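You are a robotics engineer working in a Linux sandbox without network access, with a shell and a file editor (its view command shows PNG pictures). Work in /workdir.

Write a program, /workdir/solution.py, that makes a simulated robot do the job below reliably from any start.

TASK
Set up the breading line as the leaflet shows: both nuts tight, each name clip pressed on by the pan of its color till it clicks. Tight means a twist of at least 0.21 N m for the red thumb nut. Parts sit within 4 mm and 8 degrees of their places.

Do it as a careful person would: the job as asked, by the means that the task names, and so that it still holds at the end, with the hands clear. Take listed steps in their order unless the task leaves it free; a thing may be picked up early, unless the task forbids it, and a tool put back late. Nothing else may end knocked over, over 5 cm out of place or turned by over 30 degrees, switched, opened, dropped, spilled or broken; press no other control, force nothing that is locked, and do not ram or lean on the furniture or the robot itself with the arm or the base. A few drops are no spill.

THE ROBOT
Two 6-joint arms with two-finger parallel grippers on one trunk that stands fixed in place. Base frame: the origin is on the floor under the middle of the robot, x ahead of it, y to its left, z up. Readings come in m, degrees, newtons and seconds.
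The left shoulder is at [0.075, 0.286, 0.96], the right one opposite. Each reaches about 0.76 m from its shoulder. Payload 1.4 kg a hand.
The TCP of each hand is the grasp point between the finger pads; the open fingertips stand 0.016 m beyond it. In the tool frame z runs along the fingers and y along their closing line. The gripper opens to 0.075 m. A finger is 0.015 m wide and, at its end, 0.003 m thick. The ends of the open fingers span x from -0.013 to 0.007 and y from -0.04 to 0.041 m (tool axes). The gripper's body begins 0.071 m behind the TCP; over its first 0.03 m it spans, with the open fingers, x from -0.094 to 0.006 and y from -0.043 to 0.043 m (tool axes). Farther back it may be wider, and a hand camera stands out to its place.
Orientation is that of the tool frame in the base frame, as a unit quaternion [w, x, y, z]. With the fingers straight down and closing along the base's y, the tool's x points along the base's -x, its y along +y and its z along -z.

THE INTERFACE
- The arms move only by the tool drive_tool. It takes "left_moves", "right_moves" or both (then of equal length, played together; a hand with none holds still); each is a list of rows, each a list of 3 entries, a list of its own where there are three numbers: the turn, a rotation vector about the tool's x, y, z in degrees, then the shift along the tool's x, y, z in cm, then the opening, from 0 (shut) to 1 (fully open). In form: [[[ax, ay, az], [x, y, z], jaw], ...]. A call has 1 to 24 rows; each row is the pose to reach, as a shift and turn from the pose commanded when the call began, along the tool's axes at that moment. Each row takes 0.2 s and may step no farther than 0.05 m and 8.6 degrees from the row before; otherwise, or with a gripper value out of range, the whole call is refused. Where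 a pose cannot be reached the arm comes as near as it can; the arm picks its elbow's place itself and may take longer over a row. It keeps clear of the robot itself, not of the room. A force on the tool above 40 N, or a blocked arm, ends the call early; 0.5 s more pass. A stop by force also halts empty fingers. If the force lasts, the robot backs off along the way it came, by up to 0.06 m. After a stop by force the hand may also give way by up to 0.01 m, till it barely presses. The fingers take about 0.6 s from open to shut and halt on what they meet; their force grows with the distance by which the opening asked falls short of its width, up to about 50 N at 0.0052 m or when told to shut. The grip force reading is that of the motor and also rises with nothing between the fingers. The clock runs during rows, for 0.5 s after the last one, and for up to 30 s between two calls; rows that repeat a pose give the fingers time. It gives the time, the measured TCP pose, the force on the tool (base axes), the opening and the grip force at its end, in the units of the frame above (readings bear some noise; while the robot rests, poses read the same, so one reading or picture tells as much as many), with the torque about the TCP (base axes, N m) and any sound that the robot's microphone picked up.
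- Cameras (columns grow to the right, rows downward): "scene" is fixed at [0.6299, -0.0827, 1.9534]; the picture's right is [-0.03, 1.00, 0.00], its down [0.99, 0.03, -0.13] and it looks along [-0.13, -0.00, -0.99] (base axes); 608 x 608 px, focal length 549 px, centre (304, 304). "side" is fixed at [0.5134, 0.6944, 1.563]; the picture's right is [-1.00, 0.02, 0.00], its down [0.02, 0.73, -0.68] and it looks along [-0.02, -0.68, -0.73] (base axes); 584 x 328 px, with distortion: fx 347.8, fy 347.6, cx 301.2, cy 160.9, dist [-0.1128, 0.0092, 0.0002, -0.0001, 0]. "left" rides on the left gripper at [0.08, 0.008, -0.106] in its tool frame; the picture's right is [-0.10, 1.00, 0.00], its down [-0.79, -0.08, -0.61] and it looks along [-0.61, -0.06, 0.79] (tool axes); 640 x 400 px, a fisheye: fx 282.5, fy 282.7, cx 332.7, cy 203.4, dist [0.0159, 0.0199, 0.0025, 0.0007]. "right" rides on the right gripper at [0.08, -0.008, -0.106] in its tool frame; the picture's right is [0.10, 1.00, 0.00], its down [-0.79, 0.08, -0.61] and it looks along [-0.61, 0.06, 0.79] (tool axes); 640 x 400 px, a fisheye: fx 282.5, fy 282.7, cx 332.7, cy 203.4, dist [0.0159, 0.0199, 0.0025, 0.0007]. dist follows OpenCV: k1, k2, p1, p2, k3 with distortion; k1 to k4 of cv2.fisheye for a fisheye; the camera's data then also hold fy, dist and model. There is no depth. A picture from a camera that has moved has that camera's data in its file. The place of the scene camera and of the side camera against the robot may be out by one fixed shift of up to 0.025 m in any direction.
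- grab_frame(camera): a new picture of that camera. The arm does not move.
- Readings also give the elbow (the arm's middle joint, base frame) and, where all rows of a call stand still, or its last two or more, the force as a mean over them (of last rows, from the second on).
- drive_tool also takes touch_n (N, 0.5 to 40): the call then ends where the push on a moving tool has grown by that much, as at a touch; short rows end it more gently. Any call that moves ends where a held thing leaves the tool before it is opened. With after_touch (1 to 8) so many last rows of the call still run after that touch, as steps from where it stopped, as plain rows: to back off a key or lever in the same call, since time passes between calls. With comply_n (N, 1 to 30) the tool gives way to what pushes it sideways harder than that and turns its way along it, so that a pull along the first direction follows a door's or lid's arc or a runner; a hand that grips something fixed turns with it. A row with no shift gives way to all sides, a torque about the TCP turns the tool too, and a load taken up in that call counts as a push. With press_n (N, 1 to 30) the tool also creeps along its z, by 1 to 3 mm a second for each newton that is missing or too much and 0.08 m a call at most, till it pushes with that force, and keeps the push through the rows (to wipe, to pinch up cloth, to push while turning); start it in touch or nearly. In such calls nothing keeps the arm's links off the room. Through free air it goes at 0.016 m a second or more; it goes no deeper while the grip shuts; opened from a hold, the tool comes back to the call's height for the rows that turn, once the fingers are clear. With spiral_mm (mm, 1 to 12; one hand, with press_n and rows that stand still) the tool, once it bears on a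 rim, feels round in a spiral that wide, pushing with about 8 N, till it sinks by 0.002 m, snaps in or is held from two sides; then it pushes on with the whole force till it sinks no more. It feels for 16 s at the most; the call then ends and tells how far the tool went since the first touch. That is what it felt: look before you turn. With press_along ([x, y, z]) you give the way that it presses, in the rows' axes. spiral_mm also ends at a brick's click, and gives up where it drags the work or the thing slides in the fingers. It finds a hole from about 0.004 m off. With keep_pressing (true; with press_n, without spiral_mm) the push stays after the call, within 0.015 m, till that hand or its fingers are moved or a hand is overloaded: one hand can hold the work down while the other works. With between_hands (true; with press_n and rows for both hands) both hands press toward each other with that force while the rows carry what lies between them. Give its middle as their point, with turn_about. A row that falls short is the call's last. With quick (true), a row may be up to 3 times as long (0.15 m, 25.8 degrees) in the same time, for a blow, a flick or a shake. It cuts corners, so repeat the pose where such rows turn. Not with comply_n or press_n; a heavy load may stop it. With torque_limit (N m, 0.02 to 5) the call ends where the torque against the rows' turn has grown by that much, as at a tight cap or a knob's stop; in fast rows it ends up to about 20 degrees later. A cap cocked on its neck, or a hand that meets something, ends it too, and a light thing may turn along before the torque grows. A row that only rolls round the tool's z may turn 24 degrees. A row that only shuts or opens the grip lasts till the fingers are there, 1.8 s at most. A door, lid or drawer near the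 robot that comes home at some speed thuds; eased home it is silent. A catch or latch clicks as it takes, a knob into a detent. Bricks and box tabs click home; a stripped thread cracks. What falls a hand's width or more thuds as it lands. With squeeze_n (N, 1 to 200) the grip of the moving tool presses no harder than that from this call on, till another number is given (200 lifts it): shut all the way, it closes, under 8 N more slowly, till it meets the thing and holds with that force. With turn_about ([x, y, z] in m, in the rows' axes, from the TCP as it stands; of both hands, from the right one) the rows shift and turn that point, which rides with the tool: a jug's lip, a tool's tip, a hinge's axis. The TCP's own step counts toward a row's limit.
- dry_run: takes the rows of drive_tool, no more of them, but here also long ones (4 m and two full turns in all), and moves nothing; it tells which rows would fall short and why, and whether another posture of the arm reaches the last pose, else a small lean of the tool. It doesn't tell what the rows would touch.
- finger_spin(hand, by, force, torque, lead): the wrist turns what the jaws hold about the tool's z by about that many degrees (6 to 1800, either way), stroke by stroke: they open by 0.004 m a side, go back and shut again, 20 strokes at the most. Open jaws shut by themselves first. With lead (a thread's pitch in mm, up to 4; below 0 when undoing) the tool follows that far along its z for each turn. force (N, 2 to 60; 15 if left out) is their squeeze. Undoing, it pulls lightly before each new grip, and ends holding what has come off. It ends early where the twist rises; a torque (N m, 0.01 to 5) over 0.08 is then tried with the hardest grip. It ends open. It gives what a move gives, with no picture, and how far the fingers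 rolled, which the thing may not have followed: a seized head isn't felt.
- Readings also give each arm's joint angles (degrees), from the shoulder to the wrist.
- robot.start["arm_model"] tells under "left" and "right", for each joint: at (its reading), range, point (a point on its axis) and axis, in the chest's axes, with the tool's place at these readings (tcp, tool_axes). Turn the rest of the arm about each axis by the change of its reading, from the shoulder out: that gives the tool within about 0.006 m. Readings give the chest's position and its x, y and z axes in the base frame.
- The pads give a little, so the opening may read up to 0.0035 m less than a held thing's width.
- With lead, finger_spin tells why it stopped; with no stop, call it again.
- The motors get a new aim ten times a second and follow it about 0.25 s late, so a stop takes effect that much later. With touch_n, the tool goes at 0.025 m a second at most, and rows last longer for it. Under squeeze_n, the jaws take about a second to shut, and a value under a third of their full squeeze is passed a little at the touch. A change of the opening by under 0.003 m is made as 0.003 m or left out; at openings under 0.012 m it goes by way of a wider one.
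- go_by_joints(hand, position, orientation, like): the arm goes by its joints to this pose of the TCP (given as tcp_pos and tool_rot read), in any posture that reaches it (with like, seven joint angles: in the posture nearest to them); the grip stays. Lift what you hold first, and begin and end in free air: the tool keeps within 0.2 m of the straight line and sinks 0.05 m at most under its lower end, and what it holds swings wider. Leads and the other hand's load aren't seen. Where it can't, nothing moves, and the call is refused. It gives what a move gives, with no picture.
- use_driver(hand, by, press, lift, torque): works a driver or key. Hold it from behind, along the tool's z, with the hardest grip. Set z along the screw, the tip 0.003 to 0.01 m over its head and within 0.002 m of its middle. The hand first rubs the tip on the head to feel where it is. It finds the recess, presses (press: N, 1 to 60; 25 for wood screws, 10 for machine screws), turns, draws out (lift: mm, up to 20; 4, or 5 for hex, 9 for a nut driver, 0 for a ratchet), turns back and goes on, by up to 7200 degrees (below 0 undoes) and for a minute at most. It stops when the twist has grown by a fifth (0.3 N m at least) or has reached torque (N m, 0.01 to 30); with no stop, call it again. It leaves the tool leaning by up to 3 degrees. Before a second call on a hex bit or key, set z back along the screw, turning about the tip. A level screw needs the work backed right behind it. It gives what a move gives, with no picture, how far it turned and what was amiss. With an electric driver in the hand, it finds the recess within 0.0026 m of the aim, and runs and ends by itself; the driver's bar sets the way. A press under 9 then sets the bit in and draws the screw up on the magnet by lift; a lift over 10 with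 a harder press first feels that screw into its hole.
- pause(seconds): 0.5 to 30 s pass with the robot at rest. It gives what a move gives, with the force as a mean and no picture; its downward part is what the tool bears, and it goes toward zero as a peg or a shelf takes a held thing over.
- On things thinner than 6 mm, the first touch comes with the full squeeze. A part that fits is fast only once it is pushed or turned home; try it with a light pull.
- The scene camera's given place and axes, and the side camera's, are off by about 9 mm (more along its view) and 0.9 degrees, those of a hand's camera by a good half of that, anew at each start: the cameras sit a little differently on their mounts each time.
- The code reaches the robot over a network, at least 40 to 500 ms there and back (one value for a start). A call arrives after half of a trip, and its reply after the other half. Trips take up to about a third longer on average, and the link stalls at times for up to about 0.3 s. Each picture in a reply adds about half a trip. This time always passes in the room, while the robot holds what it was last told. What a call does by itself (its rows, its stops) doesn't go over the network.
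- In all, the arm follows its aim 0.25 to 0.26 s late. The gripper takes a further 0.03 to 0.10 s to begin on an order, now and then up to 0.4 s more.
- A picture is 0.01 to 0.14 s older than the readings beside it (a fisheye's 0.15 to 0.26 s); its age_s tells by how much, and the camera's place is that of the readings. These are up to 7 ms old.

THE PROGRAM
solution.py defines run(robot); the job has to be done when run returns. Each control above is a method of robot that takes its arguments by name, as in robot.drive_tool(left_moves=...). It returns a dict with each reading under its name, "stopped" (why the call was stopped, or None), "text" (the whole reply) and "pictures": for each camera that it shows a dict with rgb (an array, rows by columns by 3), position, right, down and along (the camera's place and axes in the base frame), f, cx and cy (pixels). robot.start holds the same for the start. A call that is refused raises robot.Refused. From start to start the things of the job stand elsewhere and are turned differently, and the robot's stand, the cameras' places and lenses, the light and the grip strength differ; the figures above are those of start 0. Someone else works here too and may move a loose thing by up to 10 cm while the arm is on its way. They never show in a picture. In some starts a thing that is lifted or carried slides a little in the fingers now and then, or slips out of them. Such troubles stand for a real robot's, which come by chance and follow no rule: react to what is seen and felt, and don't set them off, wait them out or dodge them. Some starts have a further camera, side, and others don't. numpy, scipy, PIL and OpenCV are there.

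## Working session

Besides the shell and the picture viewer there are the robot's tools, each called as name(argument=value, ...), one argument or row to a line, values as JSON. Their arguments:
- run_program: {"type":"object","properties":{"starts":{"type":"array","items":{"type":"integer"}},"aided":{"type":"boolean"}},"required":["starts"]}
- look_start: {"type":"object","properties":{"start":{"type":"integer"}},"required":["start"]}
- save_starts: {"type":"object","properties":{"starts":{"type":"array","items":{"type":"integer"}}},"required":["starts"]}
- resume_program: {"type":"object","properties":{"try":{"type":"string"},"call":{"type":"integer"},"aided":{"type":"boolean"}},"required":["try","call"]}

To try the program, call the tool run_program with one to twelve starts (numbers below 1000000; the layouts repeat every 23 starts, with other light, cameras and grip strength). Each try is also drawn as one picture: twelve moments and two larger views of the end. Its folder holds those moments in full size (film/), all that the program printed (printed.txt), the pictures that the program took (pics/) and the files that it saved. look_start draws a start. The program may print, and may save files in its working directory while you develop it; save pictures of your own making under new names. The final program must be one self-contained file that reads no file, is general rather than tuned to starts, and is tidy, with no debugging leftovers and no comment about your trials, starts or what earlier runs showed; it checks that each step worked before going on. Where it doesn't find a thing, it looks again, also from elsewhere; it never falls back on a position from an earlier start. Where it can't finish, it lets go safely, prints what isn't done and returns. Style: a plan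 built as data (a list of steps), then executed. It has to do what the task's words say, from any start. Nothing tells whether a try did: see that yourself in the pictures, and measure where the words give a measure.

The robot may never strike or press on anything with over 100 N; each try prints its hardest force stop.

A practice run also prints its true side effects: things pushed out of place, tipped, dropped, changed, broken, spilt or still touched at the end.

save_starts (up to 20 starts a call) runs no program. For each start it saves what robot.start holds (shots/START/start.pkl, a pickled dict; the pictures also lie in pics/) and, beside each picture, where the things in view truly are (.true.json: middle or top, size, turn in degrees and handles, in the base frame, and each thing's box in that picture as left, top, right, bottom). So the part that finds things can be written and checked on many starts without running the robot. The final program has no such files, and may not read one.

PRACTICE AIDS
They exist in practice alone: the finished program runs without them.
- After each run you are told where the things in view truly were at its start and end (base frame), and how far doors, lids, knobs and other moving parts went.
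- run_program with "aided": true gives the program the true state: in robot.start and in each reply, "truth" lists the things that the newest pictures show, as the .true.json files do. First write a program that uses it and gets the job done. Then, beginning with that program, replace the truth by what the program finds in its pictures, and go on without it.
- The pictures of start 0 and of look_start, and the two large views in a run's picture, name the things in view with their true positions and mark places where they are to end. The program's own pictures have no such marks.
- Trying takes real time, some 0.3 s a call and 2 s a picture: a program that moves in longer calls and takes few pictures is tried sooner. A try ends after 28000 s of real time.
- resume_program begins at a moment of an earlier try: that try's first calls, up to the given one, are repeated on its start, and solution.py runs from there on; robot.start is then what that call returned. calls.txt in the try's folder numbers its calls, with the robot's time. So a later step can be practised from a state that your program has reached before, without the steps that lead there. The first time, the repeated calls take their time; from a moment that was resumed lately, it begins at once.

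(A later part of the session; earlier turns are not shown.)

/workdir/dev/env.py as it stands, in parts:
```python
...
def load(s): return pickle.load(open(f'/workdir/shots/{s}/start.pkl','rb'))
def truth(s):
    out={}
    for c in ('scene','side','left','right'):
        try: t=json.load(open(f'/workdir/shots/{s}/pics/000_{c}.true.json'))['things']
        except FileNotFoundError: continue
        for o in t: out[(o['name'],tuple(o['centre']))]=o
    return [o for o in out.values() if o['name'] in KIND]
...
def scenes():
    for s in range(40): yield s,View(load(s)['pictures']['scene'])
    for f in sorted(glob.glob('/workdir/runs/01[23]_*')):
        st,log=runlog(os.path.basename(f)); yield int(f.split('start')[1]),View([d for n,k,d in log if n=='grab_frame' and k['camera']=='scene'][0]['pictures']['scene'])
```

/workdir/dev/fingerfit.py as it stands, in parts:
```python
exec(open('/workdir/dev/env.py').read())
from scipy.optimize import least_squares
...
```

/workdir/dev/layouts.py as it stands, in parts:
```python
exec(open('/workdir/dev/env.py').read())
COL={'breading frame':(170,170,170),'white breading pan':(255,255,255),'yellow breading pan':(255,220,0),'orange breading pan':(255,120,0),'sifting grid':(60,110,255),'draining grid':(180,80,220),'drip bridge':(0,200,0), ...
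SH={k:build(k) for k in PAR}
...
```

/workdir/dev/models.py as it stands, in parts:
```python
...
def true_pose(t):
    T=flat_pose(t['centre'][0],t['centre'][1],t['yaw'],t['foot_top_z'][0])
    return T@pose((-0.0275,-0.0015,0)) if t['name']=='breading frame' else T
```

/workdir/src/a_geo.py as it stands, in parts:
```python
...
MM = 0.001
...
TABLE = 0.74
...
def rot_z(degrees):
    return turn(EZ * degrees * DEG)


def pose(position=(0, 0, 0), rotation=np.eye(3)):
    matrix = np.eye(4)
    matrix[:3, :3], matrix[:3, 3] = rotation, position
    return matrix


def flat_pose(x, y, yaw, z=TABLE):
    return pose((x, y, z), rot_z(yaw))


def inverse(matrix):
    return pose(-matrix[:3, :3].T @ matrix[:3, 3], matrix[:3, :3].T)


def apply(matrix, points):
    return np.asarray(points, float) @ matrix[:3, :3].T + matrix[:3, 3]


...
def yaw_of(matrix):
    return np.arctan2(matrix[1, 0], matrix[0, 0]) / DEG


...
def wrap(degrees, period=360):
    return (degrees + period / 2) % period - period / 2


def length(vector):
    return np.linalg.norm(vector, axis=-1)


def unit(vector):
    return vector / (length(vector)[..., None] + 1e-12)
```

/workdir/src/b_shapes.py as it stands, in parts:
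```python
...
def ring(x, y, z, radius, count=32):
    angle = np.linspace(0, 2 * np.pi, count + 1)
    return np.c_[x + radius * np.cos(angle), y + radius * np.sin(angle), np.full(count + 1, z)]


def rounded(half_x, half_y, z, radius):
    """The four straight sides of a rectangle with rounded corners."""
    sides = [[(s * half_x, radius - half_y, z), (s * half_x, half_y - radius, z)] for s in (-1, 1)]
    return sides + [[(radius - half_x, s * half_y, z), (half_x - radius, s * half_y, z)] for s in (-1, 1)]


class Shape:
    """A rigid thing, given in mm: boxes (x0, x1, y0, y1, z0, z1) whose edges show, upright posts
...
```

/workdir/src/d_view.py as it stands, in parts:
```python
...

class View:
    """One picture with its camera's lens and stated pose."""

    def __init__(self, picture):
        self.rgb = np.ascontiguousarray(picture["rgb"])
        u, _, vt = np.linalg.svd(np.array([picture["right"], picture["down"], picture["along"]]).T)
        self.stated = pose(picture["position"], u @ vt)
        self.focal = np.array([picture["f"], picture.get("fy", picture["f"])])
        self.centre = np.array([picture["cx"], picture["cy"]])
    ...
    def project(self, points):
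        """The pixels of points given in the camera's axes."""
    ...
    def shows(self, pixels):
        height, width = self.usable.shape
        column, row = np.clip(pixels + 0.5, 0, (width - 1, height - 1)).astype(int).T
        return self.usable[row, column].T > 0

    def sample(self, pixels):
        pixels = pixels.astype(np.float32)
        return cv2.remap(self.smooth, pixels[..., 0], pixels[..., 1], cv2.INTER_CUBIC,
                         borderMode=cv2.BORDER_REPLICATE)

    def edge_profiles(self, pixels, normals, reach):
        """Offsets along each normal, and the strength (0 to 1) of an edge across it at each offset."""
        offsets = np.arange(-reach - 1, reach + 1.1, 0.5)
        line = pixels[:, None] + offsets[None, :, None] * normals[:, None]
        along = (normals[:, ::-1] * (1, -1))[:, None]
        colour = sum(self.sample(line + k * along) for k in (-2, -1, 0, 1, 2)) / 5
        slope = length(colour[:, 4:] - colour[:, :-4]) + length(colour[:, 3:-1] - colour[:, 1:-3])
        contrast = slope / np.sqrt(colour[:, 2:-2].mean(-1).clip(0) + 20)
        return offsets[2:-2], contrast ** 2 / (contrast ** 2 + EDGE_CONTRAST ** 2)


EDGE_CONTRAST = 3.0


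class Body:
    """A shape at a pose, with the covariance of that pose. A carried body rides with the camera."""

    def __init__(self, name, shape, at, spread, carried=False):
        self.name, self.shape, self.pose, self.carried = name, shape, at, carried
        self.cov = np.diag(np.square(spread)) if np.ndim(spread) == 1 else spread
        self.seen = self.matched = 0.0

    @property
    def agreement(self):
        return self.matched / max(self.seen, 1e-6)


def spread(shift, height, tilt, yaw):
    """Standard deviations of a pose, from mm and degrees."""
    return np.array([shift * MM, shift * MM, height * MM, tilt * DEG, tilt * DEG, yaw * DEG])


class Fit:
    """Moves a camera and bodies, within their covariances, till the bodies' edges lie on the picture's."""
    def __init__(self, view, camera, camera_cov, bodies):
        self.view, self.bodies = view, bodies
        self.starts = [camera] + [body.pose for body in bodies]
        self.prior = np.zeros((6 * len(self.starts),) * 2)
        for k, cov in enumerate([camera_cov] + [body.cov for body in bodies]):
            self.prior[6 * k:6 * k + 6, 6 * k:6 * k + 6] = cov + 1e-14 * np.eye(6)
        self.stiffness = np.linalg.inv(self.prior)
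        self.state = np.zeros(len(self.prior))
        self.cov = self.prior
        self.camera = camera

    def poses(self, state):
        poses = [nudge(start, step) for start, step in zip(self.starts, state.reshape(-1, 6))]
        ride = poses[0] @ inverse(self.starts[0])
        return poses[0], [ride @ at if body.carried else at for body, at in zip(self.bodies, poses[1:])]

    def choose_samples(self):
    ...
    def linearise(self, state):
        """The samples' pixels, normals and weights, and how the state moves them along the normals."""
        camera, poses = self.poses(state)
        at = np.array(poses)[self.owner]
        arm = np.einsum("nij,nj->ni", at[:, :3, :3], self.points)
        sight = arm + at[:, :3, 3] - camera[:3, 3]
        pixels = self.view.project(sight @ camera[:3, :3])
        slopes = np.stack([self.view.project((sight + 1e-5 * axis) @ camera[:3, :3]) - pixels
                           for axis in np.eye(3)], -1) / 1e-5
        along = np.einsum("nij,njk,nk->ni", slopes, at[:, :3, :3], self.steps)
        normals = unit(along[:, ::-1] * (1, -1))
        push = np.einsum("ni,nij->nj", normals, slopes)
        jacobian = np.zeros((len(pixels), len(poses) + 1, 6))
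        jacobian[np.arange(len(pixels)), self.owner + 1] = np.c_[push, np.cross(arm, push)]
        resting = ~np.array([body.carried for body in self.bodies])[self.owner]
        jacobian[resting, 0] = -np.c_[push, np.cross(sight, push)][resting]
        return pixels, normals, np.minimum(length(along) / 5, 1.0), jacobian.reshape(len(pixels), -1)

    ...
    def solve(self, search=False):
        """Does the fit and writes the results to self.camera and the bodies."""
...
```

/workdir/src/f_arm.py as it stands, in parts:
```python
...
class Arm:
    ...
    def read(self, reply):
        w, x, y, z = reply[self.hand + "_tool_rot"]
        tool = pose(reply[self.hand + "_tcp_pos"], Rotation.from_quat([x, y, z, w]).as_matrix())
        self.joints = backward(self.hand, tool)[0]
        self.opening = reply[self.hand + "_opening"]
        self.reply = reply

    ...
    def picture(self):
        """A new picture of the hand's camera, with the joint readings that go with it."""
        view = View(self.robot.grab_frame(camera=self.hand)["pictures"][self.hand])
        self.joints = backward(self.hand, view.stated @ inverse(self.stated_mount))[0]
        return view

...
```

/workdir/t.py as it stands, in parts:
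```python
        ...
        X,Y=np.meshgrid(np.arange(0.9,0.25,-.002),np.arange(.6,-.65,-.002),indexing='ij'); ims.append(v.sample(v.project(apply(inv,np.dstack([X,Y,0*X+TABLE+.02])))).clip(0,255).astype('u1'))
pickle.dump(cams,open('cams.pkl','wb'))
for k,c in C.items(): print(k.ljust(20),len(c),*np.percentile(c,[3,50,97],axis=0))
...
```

View /workdir/v/a.png

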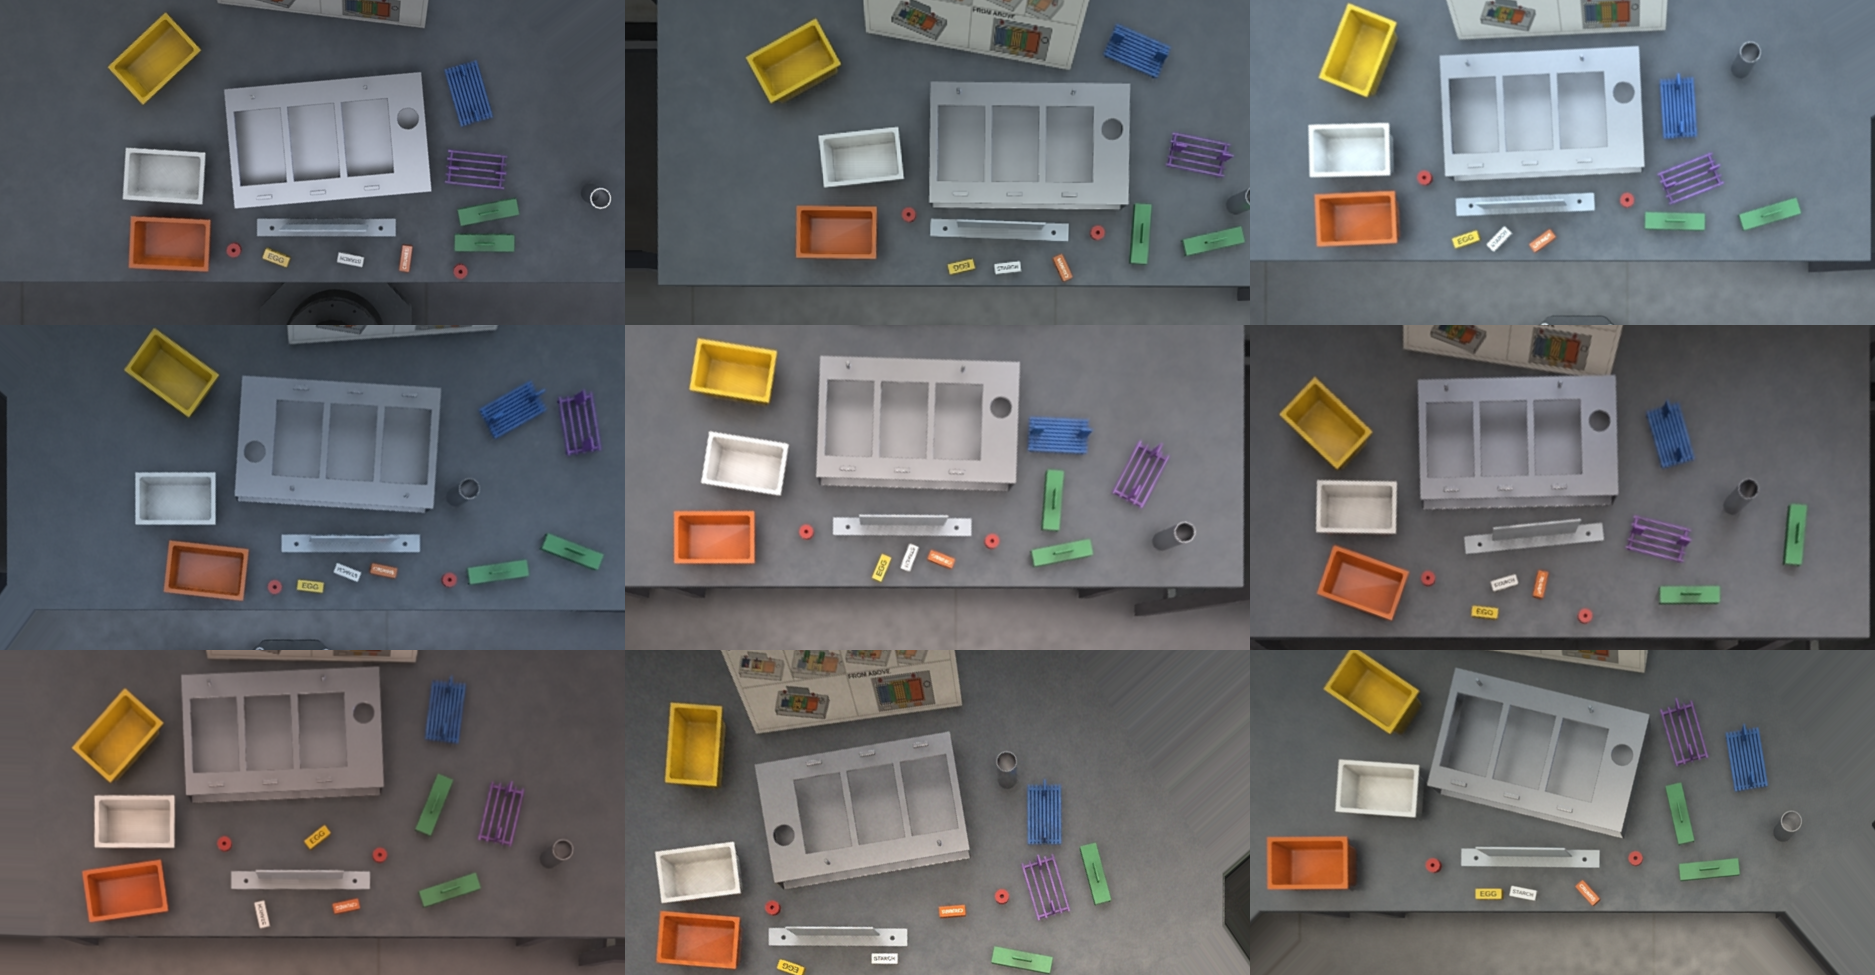

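```bash
cd /workdir; python - <<'E'
s=open('src/d_view.py').read()
s=s.replace('''EDGE_CONTRAST = 3.0


class Body:
    """A shape at a pose, with the covariance of that pose. A carried body rides with the camera."""

    def __init__(self, name, shape, at, spread, carried=False):
        self.name, self.shape, self.pose, self.carried = name, shape, at, carried
''','''class Body:
    """A shape at a pose, with the doubt about that pose. It may ride on another body or on the camera."""

    def __init__(self, name, shape, at, spread, carrier=None):
        self.name, self.shape, self.pose, self.carrier = name, shape, at, carrier
''')
s=s.replace('''class View:''','''EDGE_CONTRAST = 3.0


class View:''')
s=s.replace('''        self.starts = [camera] + [body.pose for body in bodies]
''','''        self.starts = [camera] + [body.pose for body in bodies]
        names = ["camera"] + [body.name for body in bodies]
        self.carriers = np.array([names.index(body.carrier) if body.carrier else -1 for body in bodies])
''')
s=s.replace('''        ride = poses[0] @ inverse(self.starts[0])
        return poses[0], [ride @ at if body.carried else at for body, at in zip(self.bodies, poses[1:])]
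''','''        return poses[0], [at if k < 0 else poses[k] @ inverse(self.starts[k]) @ at
                          for k, at in zip(self.carriers, poses[1:])]
''')
s=s.replace('''        resting = ~np.array([body.carried for body in self.bodies])[self.owner]
        jacobian[resting, 0] = -np.c_[push, np.cross(sight, push)][resting]
''','''        jacobian[:, 0] = -np.c_[push, np.cross(sight, push)]
        for k in set(self.carriers) - {-1}:
            riding = self.carriers[self.owner] == k
            lever = sight[riding] + camera[:3, 3] - [camera, *poses][k][:3, 3]
            jacobian[riding, k] += np.c_[push[riding], np.cross(lever, push[riding])]
''')
s=s.replace('''    def edge_profiles(''','''    def from_above(self, camera, grid):
        """The picture's colours at a grid of points, and where it shows them."""
        points = apply(inverse(camera), grid)
        pixels = self.project(points)
        return self.sample(pixels), self.shows(pixels) & (points[..., 2] > 0)

    def edge_profiles(''')
open('src/d_view.py','w').write(s)
E
cat > src/g_parts.py <<'E'
# ---------------------------------------------------------------- the parts (mm, from the middle of the foot)

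DECK = 56
WINDOWS = (-105, 0, 105)
STUD_X, STUD_Y, STUD_TOP = 110, 98, 76
RIB_Y = -98
CUP_HOLE = (190, 31)


def frame_shape():
    deck = (DECK - 3, DECK)
    cuts = [-165] + [x + side * 45.5 for x in WINDOWS for side in (-1, 1)] + [220]
    boxes = [(-165, 220, -115, -73, *deck), (-165, 220, 73, 120, *deck), (-165, 220, -115, 120, 0, 3)]
    boxes += [(x0, x1, -74, 74, *deck) for x0, x1 in zip(cuts[::2], cuts[1::2])]
    boxes += [(x, x + 3, -115, 120, 1, DECK - 1) for x in (-165, 217)]
    boxes += [(x - 15, x + 15, RIB_Y - 4, RIB_Y + 4, DECK - 1, DECK + 6) for x in WINDOWS]
    studs = [(x, STUD_Y, 3, DECK, STUD_TOP) for x in (-STUD_X, STUD_X)]
    return Shape(boxes, studs, [ring(*CUP_HOLE, DECK, 21.5)], spacing=4)


def guard_shape():
    holes = [ring(x, 0, 5, 4.5, 12) for x in (-STUD_X, STUD_X)]
    return Shape([(-140, 140, -15.5, 19.5, 0, 5), (-85, 85, 4.5, 8, 1, 75)], lines=holes, spacing=3)


def pan_shape():
    rims = [[(x * 50.5, y * 78, z) for x, y in ((-1, -1), (1, -1), (1, 1), (-1, 1), (-1, -1))] for z in (48, 50)]
    blocks = [(-38.5, 38.5, -65, 65, 0, 2)]
    for side in (-1, 1):
        for inner, outer, z in ((0, 8, (48, 50)), (-1, 1, (25, 48)), (-3.5, -1.5, (0, 25))):
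            blocks += [(*sorted((side * (42.5 + inner), side * (42.5 + outer))), -70 - outer, 70 + outer, *z),
                       (-42.5 - outer, 42.5 + outer, *sorted((side * (70 + inner), side * (70 + outer))), *z)]
    return Shape(lines=rims + rounded(42.5, 70, 50, 8) + rounded(38.5, 65, 0, 8), blocks=blocks, spacing=3)


def grid_shape(bars, half):
    boxes = [(x - half, x + half, -60, 60, 9, 12) for x in np.linspace(half - 33.3, 33.3 - half, bars)]
    for side in (-1, 1):
        boxes += [(-33, 33, side * 52 - 2, side * 52 + 2, 4, 9), (-2, 2, *sorted((side * 36, side * 57.5)), 9, 42)]
    return Shape(boxes, spacing=3)


def bridge_shape():
    return Shape([(-16.5, 16.5, -60, 60, 10.5, 13.5), (-16.5, -14, -60, 60, 0, 12.5),
                  (14, 16.5, -60, 60, 0, 12.5), (-2, 2, -20, 20, 12.5, 30)])


class Kind:
    """What alike parts share. face: the rectangle (x0, x1, y0, y1) and the height that show from above.
    period: the turn in degrees that leaves the part the same, 0 for a round one."""

    def __init__(self, shape, face, period):
        self.shape, self.period = shape, period
        self.outline, self.face_height = np.reshape(face[:4], (2, 2)) * MM, face[4] * MM


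FRAME = Kind(frame_shape(), (-165, 220, -115, 120, DECK), 360)
GUARD = Kind(guard_shape(), (-140, 140, -15.5, 19.5, 5), 360)
NUT = Kind(Shape(posts=[(0, 0, 14, 0, 16)], lines=[ring(0, 0, 16, 4, 12)]), (-14, 14, -14, 14, 14), 0)
PAN = Kind(pan_shape(), (-50.5, 50.5, -78, 78, 50), 180)
SIFTER = Kind(grid_shape(9, 2.5), (-33, 33, -60, 60, 12), 180)
DRAINER = Kind(grid_shape(5, 1.7), (-33, 33, -60, 60, 12), 180)
BRIDGE = Kind(bridge_shape(), (-16.5, 16.5, -60, 60, 12), 180)
CLIP = Kind(Shape([(-26, 26, -10, 10, 0, 14)]), (-26, 26, -10, 10, 12), 180)
CUP = Kind(Shape(posts=[(0, 0, 19.5, 0, 85)], lines=[ring(0, 0, 85, 17.5)], spacing=3), (-20, 20, -20, 20, 85), 0)

# Colours against the table's, as logarithms: brightness, red over green, green over blue.
STEEL, WHITE, YELLOW, ORANGE = (0.55, 0, 0), (0.7, 0.02, 0.04), (0.3, 0.18, 0.9), (0.3, 0.5, 0.4)
RED, GREEN, BLUE, PURPLE = (0.05, 0.72, 0.08), (0.14, -0.4, 0.35), (-0.13, -0.33, -0.37), (-0.07, 0.2, -0.3)

PARTS = [("frame", FRAME, STEEL), ("white pan", PAN, WHITE), ("yellow pan", PAN, YELLOW),
         ("orange pan", PAN, ORANGE), ("guard", GUARD, STEEL), ("sifting grid", SIFTER, BLUE),
         ("draining grid", DRAINER, PURPLE), ("bridge 1", BRIDGE, GREEN), ("bridge 2", BRIDGE, GREEN),
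         ("nut 1", NUT, RED), ("nut 2", NUT, RED), ("egg clip", CLIP, YELLOW), ("crumbs clip", CLIP, ORANGE),
         ("starch clip", CLIP, WHITE), ("cup", CUP, STEEL)]


E
cat > src/h_find.py <<'E'
# ---------------------------------------------------------------- finding parts anywhere on the table

CELL = 0.003
GROUND = np.stack(np.meshgrid(np.arange(0.17, 0.95, CELL), np.arange(-0.8, 0.8, CELL), indexing="ij"), -1)


def outside(kind, points):
    """How far points, given in a part's own x and y, lie outside its outline."""
    if kind.period == 0:
        return length(points) - kind.outline[0, 1]
    return np.maximum(kind.outline[:, 0] - points, points - kind.outline[:, 1]).max(-1)


def likeness(tints, colour):
    """From 0 to 1, how well tints agree with a colour."""
    brightness, chroma, wanted = tints[..., 0], tints[..., 1:], np.array(colour[1:])
    if length(wanted) < 0.1:
        return np.clip(brightness / (0.6 * colour[0]) - 0.3, 0, 1) * np.exp(-(length(chroma - wanted) / 0.16) ** 2)
    along = chroma @ unit(wanted)
    across = length(chroma - along[..., None] * unit(wanted))
    return np.clip(1.6 * along / length(wanted) - 0.2, 0, 1) * np.exp(-(across / (0.3 * along.clip(0.2))) ** 2)


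class Chart:
    """A picture redrawn as seen from above, to search for parts by their colour and outline."""

    def __init__(self, view, camera):
        self.view, self.camera = view, camera
        colours, shown = self.layer(TABLE)
        middle = shown & (np.abs(GROUND[..., 0] - 0.58) < 0.2) & (np.abs(GROUND[..., 1]) < 0.6)
        self.table = np.median(colours[middle], 0)

    def layer(self, height):
        return self.view.from_above(self.camera, np.dstack([GROUND, np.full(GROUND.shape[:2], height)]))

    def tints(self, height):
        colours, shown = self.layer(height)
        red, green, blue = np.moveaxis(np.log((colours.clip(0) + 4) / (self.table + 4)), -1, 0)
        return np.dstack([(red + green + blue) / 3, red - green, green - blue]) * shown[..., None]

    def covered(self, kind, at, height):
        """Which cells of the layer at this height a part covers in the picture."""
        eye, points = self.camera[:3, 3], apply(at, kind.shape.points)
        spots = eye[:2] + (points[:, :2] - eye[:2]) * ((eye[2] - height) / (eye[2] - points[:, 2:]))
        cells = ((spots - GROUND[0, 0]) / CELL).round().astype(np.int32)[:, ::-1]
        return cv2.fillConvexPoly(np.zeros(GROUND.shape[:2], np.uint8), cv2.convexHull(cells), 1) > 0

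    def candidates(self, kind, colour, floor, others, count=4):
        """Likely poses of a part that stands at this height, the best first, each with its score."""
        height = floor + kind.face_height
        tints = self.tints(height)
        free = ~np.any([self.covered(*other, height) for other in others] + [tints[..., 0] == 0], 0)
        inner = (likeness(tints, colour) * free).astype(np.float32)
        strange = (1 - np.exp(-(length(tints * (0.3, 1, 1)) / 0.15) ** 2)) * free
        outer = np.maximum(inner, 0.5 * strange).astype(np.float32)
        bands = [(inner, -1, 0, 1), (outer, 0.003, 0.014, -1)]
        if kind is CUP:
            glint = (tints[..., 0] * free).astype(np.float32)
            bands = [(glint, -0.004, 0.001, 2), (glint, -0.012, -0.005, -1), (glint, 0.003, 0.008, -1),
                     (strange.astype(np.float32), -1, 0.02, -1)]
        half = int(length(np.abs(kind.outline).max(1)) / CELL) + 8
        cells = np.stack(np.mgrid[-half:half + 1, -half:half + 1], -1) * CELL
        yaws = np.arange(0, max(kind.period, 1), 6 if half > 45 else 12)
        scores = np.zeros((len(yaws), *inner.shape), np.float32)
        for score, yaw in zip(scores, yaws):
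            beyond = outside(kind, cells @ rot_z(yaw)[:2, :2])
            for image, low, high, weight in bands:
                band = ((beyond > low) & (beyond <= high)).astype(np.float32)
                score += cv2.filter2D(image, -1, band * (weight / band.sum()), borderType=cv2.BORDER_CONSTANT)
        best, found = scores.max(0), []
        for _ in range(count):
            cell = np.unravel_index(best.argmax(), best.shape)
            found.append((flat_pose(*GROUND[cell], yaws[scores[:, cell[0], cell[1]].argmax()], floor), best[cell]))
            best[length(GROUND - GROUND[cell]) < 0.03] = -9
        return found

    def find(self, kind, colour, others, floor=TABLE, camera_doubt=np.zeros(6)):
        """The best fit of a part among its candidates: its pose, a mark of up to 1, and the camera's pose."""
        results, found = [], self.candidates(kind, colour, floor, others)
        for at, score in found:
            if score < found[0][1] - 0.3:
                break
            middle = pose((*kind.outline.mean(1), 0))
            for flip in range(0, kind.period or 1, 180):
                start = at @ middle @ pose(rotation=rot_z(flip)) @ inverse(middle)
                body = Body("part", kind.shape, start, spread(5, 0.3, 0.2, 5 * (kind.period > 0)))
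                fit = Fit(self.view, self.camera, np.diag(camera_doubt ** 2), [body]).solve(search=True)
                results.append((body.pose, 0.7 * body.agreement + 0.3 * score, fit.camera))
        return max(results, key=lambda result: result[1])


E
cat > dev/t_find.py <<'E'
exec(open('/workdir/dev/env.py').read())
TN={'frame':'breading frame','white pan':'white breading pan','yellow pan':'yellow breading pan','orange pan':'orange breading pan','guard':'splash guard','bridge':'drip bridge','nut':'red thumb nut','egg clip':'egg name clip','crumbs clip':'crumbs name clip','starch clip':'starch name clip','cup':'fork cup'}
cams=pickle.load(open('cams.pkl','rb'))
sel=[int(a) for a in sys.argv[1:]]
for s,v in scenes():
    if s not in sel: continue
    t0=time.time(); ch=Chart(v,cams[s]); others=[]; out=[]
    for name,kind,col in PARTS:
        at,mark,_=ch.find(kind,col,others); 
        sec=ch.candidates(kind,col,TABLE,others,3)
        others.append((kind,at))
        n=name.rstrip(' 12'); o=min([o for o in truth(s%23) if o['name']==TN.get(n,n)],key=lambda o:length(true_pose(o)[:2,3]-at[:2,3]))
        e=length(true_pose(o)[:2,3]-at[:2,3])/MM; dy=wrap(yaw_of(at)-o['yaw'],kind.period) if kind.period else 0
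        out.append(f"{name[:3]} {mark:.2f}({sec[0][1]:.1f}/{sec[1][1]:.1f})"+(f" !!{e:.0f},{dy:.0f}" if e>5 or abs(dy)>5 else ''))
    print(s,'%.0fs'%(time.time()-t0),' '.join(out),flush=True)
E
export OMP_NUM_THREADS=1 OPENBLAS_NUM_THREADS=1; python dev/t_find.py 46 47 48 52 55 & python dev/t_find.py 60 61 65 68; wait
```

```text
60 14s fra 0.66(0.4/0.4) whi 0.82(0.6/0.4) yel 0.84(0.6/0.4) ora 0.83(0.6/0.4) gua 0.77(0.5/0.4) sif 0.72(0.8/0.5) dra 0.77(0.8/0.4) bri 0.84(0.9/0.9) bri 0.83(0.9/0.6) nut 0.85(0.9/0.9) nut 0.83(0.9/0.0) egg 0.87(0.9/0.3) cru 0.87(0.8/0.5) sta 0.87(0.9/0.7) cup 0.62(0.5/0.2)
46 14s fra 0.80(0.8/0.8) whi 0.86(0.7/0.5) yel 0.87(0.7/0.5) ora 0.81(0.5/0.3) gua 0.82(0.7/0.5) sif 0.86(0.9/0.5) dra 0.76(0.5/0.3) bri 0.81(0.9/0.9) bri 0.80(0.9/0.6) nut 0.81(0.9/0.9) nut 0.79(0.9/0.0) egg 0.70(0.4/0.1) cru 0.78(0.4/0.3) sta 0.87(0.9/0.3) cup 0.94(1.4/0.1)
47 13s fra 0.74(0.6/0.6) whi 0.86(0.7/0.5) yel 0.85(0.7/0.5) ora 0.86(0.7/0.5) gua 0.83(0.6/0.4) sif 0.81(0.9/0.5) dra 0.76(0.7/0.4) bri 0.86(0.9/0.9) bri 0.85(0.9/0.6) nut 0.84(0.9/0.9) nut 0.83(0.9/0.0) egg 0.91(0.8/0.3) cru 0.87(0.8/0.6) sta 0.94(0.9/0.4) cup 0.72(0.6/0.1)
61 14s fra 0.64(0.3/0.3) whi 0.87(0.8/0.6) yel 0.86(0.8/0.5) ora 0.84(0.7/0.4) gua 0.87(0.8/0.6) sif 0.70(0.8/0.5) dra 0.73(0.7/0.4) bri 0.78(0.9/0.8) bri 0.76(0.9/0.6) nut 0.82(0.9/0.9) nut 0.80(0.9/0.0) egg 0.86(0.9/0.3) cru 0.86(0.8/0.5) sta 0.93(0.9/0.4) cup 0.59(0.4/0.1)
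48 14s fra 0.71(0.5/0.5) whi 0.79(0.7/0.4) yel 0.86(0.7/0.5) ora 0.84(0.6/0.5) gua 0.79(0.5/0.4) sif 0.80(0.9/0.5) dra 0.76(0.6/0.4) bri 0.84(0.9/0.9) bri 0.82(0.9/0.6) nut 0.86(0.9/0.9) nut 0.83(0.9/0.0) egg 0.88(0.9/0.3) cru 0.85(0.8/0.5) sta 0.81(0.6/0.4) cup 0.62(0.4/0.1)
65 14s fra 0.64(0.3/0.3) whi 0.83(0.6/0.4) yel 0.84(0.6/0.4) ora 0.80(0.5/0.4) gua 0.86(0.7/0.5) sif 0.85(0.9/0.5) dra 0.79(0.6/0.3) bri 0.86(0.9/0.9) bri 0.85(0.9/0.5) nut 0.87(1.0/0.9) nut 0.83(0.9/0.0) egg 0.89(0.9/0.3) cru 0.76(0.5/0.5) sta 0.83(0.7/0.2) cup 0.57(0.2/0.0)
52 14s fra 0.64(0.4/0.4) whi 0.88(0.7/0.5) yel 0.86(0.7/0.4) ora 0.78(0.6/0.4) gua 0.85(0.7/0.6) sif 0.73(0.8/0.5) dra 0.76(0.7/0.4) bri 0.81(0.9/0.9) bri 0.79(0.9/0.6) nut 0.90(0.9/0.9) nut 0.84(0.9/0.0) egg 0.90(0.7/0.2) cru 0.87(0.8/0.5) sta 0.92(0.9/0.3) cup 0.55(0.3/0.1)
68 15s fra 0.60(0.4/0.4) whi 0.82(0.7/0.5) yel 0.83(0.6/0.5) ora 0.80(0.6/0.5) gua 0.85(0.7/0.5) sif 0.83(0.8/0.5) dra 0.71(0.5/0.3) bri 0.81(0.9/0.8) bri 0.79(0.8/0.6) nut 0.85(1.0/0.9) nut 0.80(0.9/0.0) egg 0.86(0.9/0.3) cru 0.86(0.8/0.6) sta 0.88(0.9/0.3) cup 0.64(0.3/0.1)
55 14s fra 0.71(0.5/0.5) whi 0.84(0.7/0.5) yel 0.87(0.7/0.5) ora 0.84(0.6/0.4) gua 0.80(0.5/0.3) sif 0.75(0.8/0.5) dra 0.76(0.7/0.4) bri 0.84(0.9/0.9) bri 0.83(0.9/0.6) nut 0.84(0.9/0.9) nut 0.83(0.9/0.0) egg 0.88(0.7/0.2) cru 0.81(0.7/0.2) sta 0.90(0.8/0.4) cup 0.78(0.8/0.1)
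```

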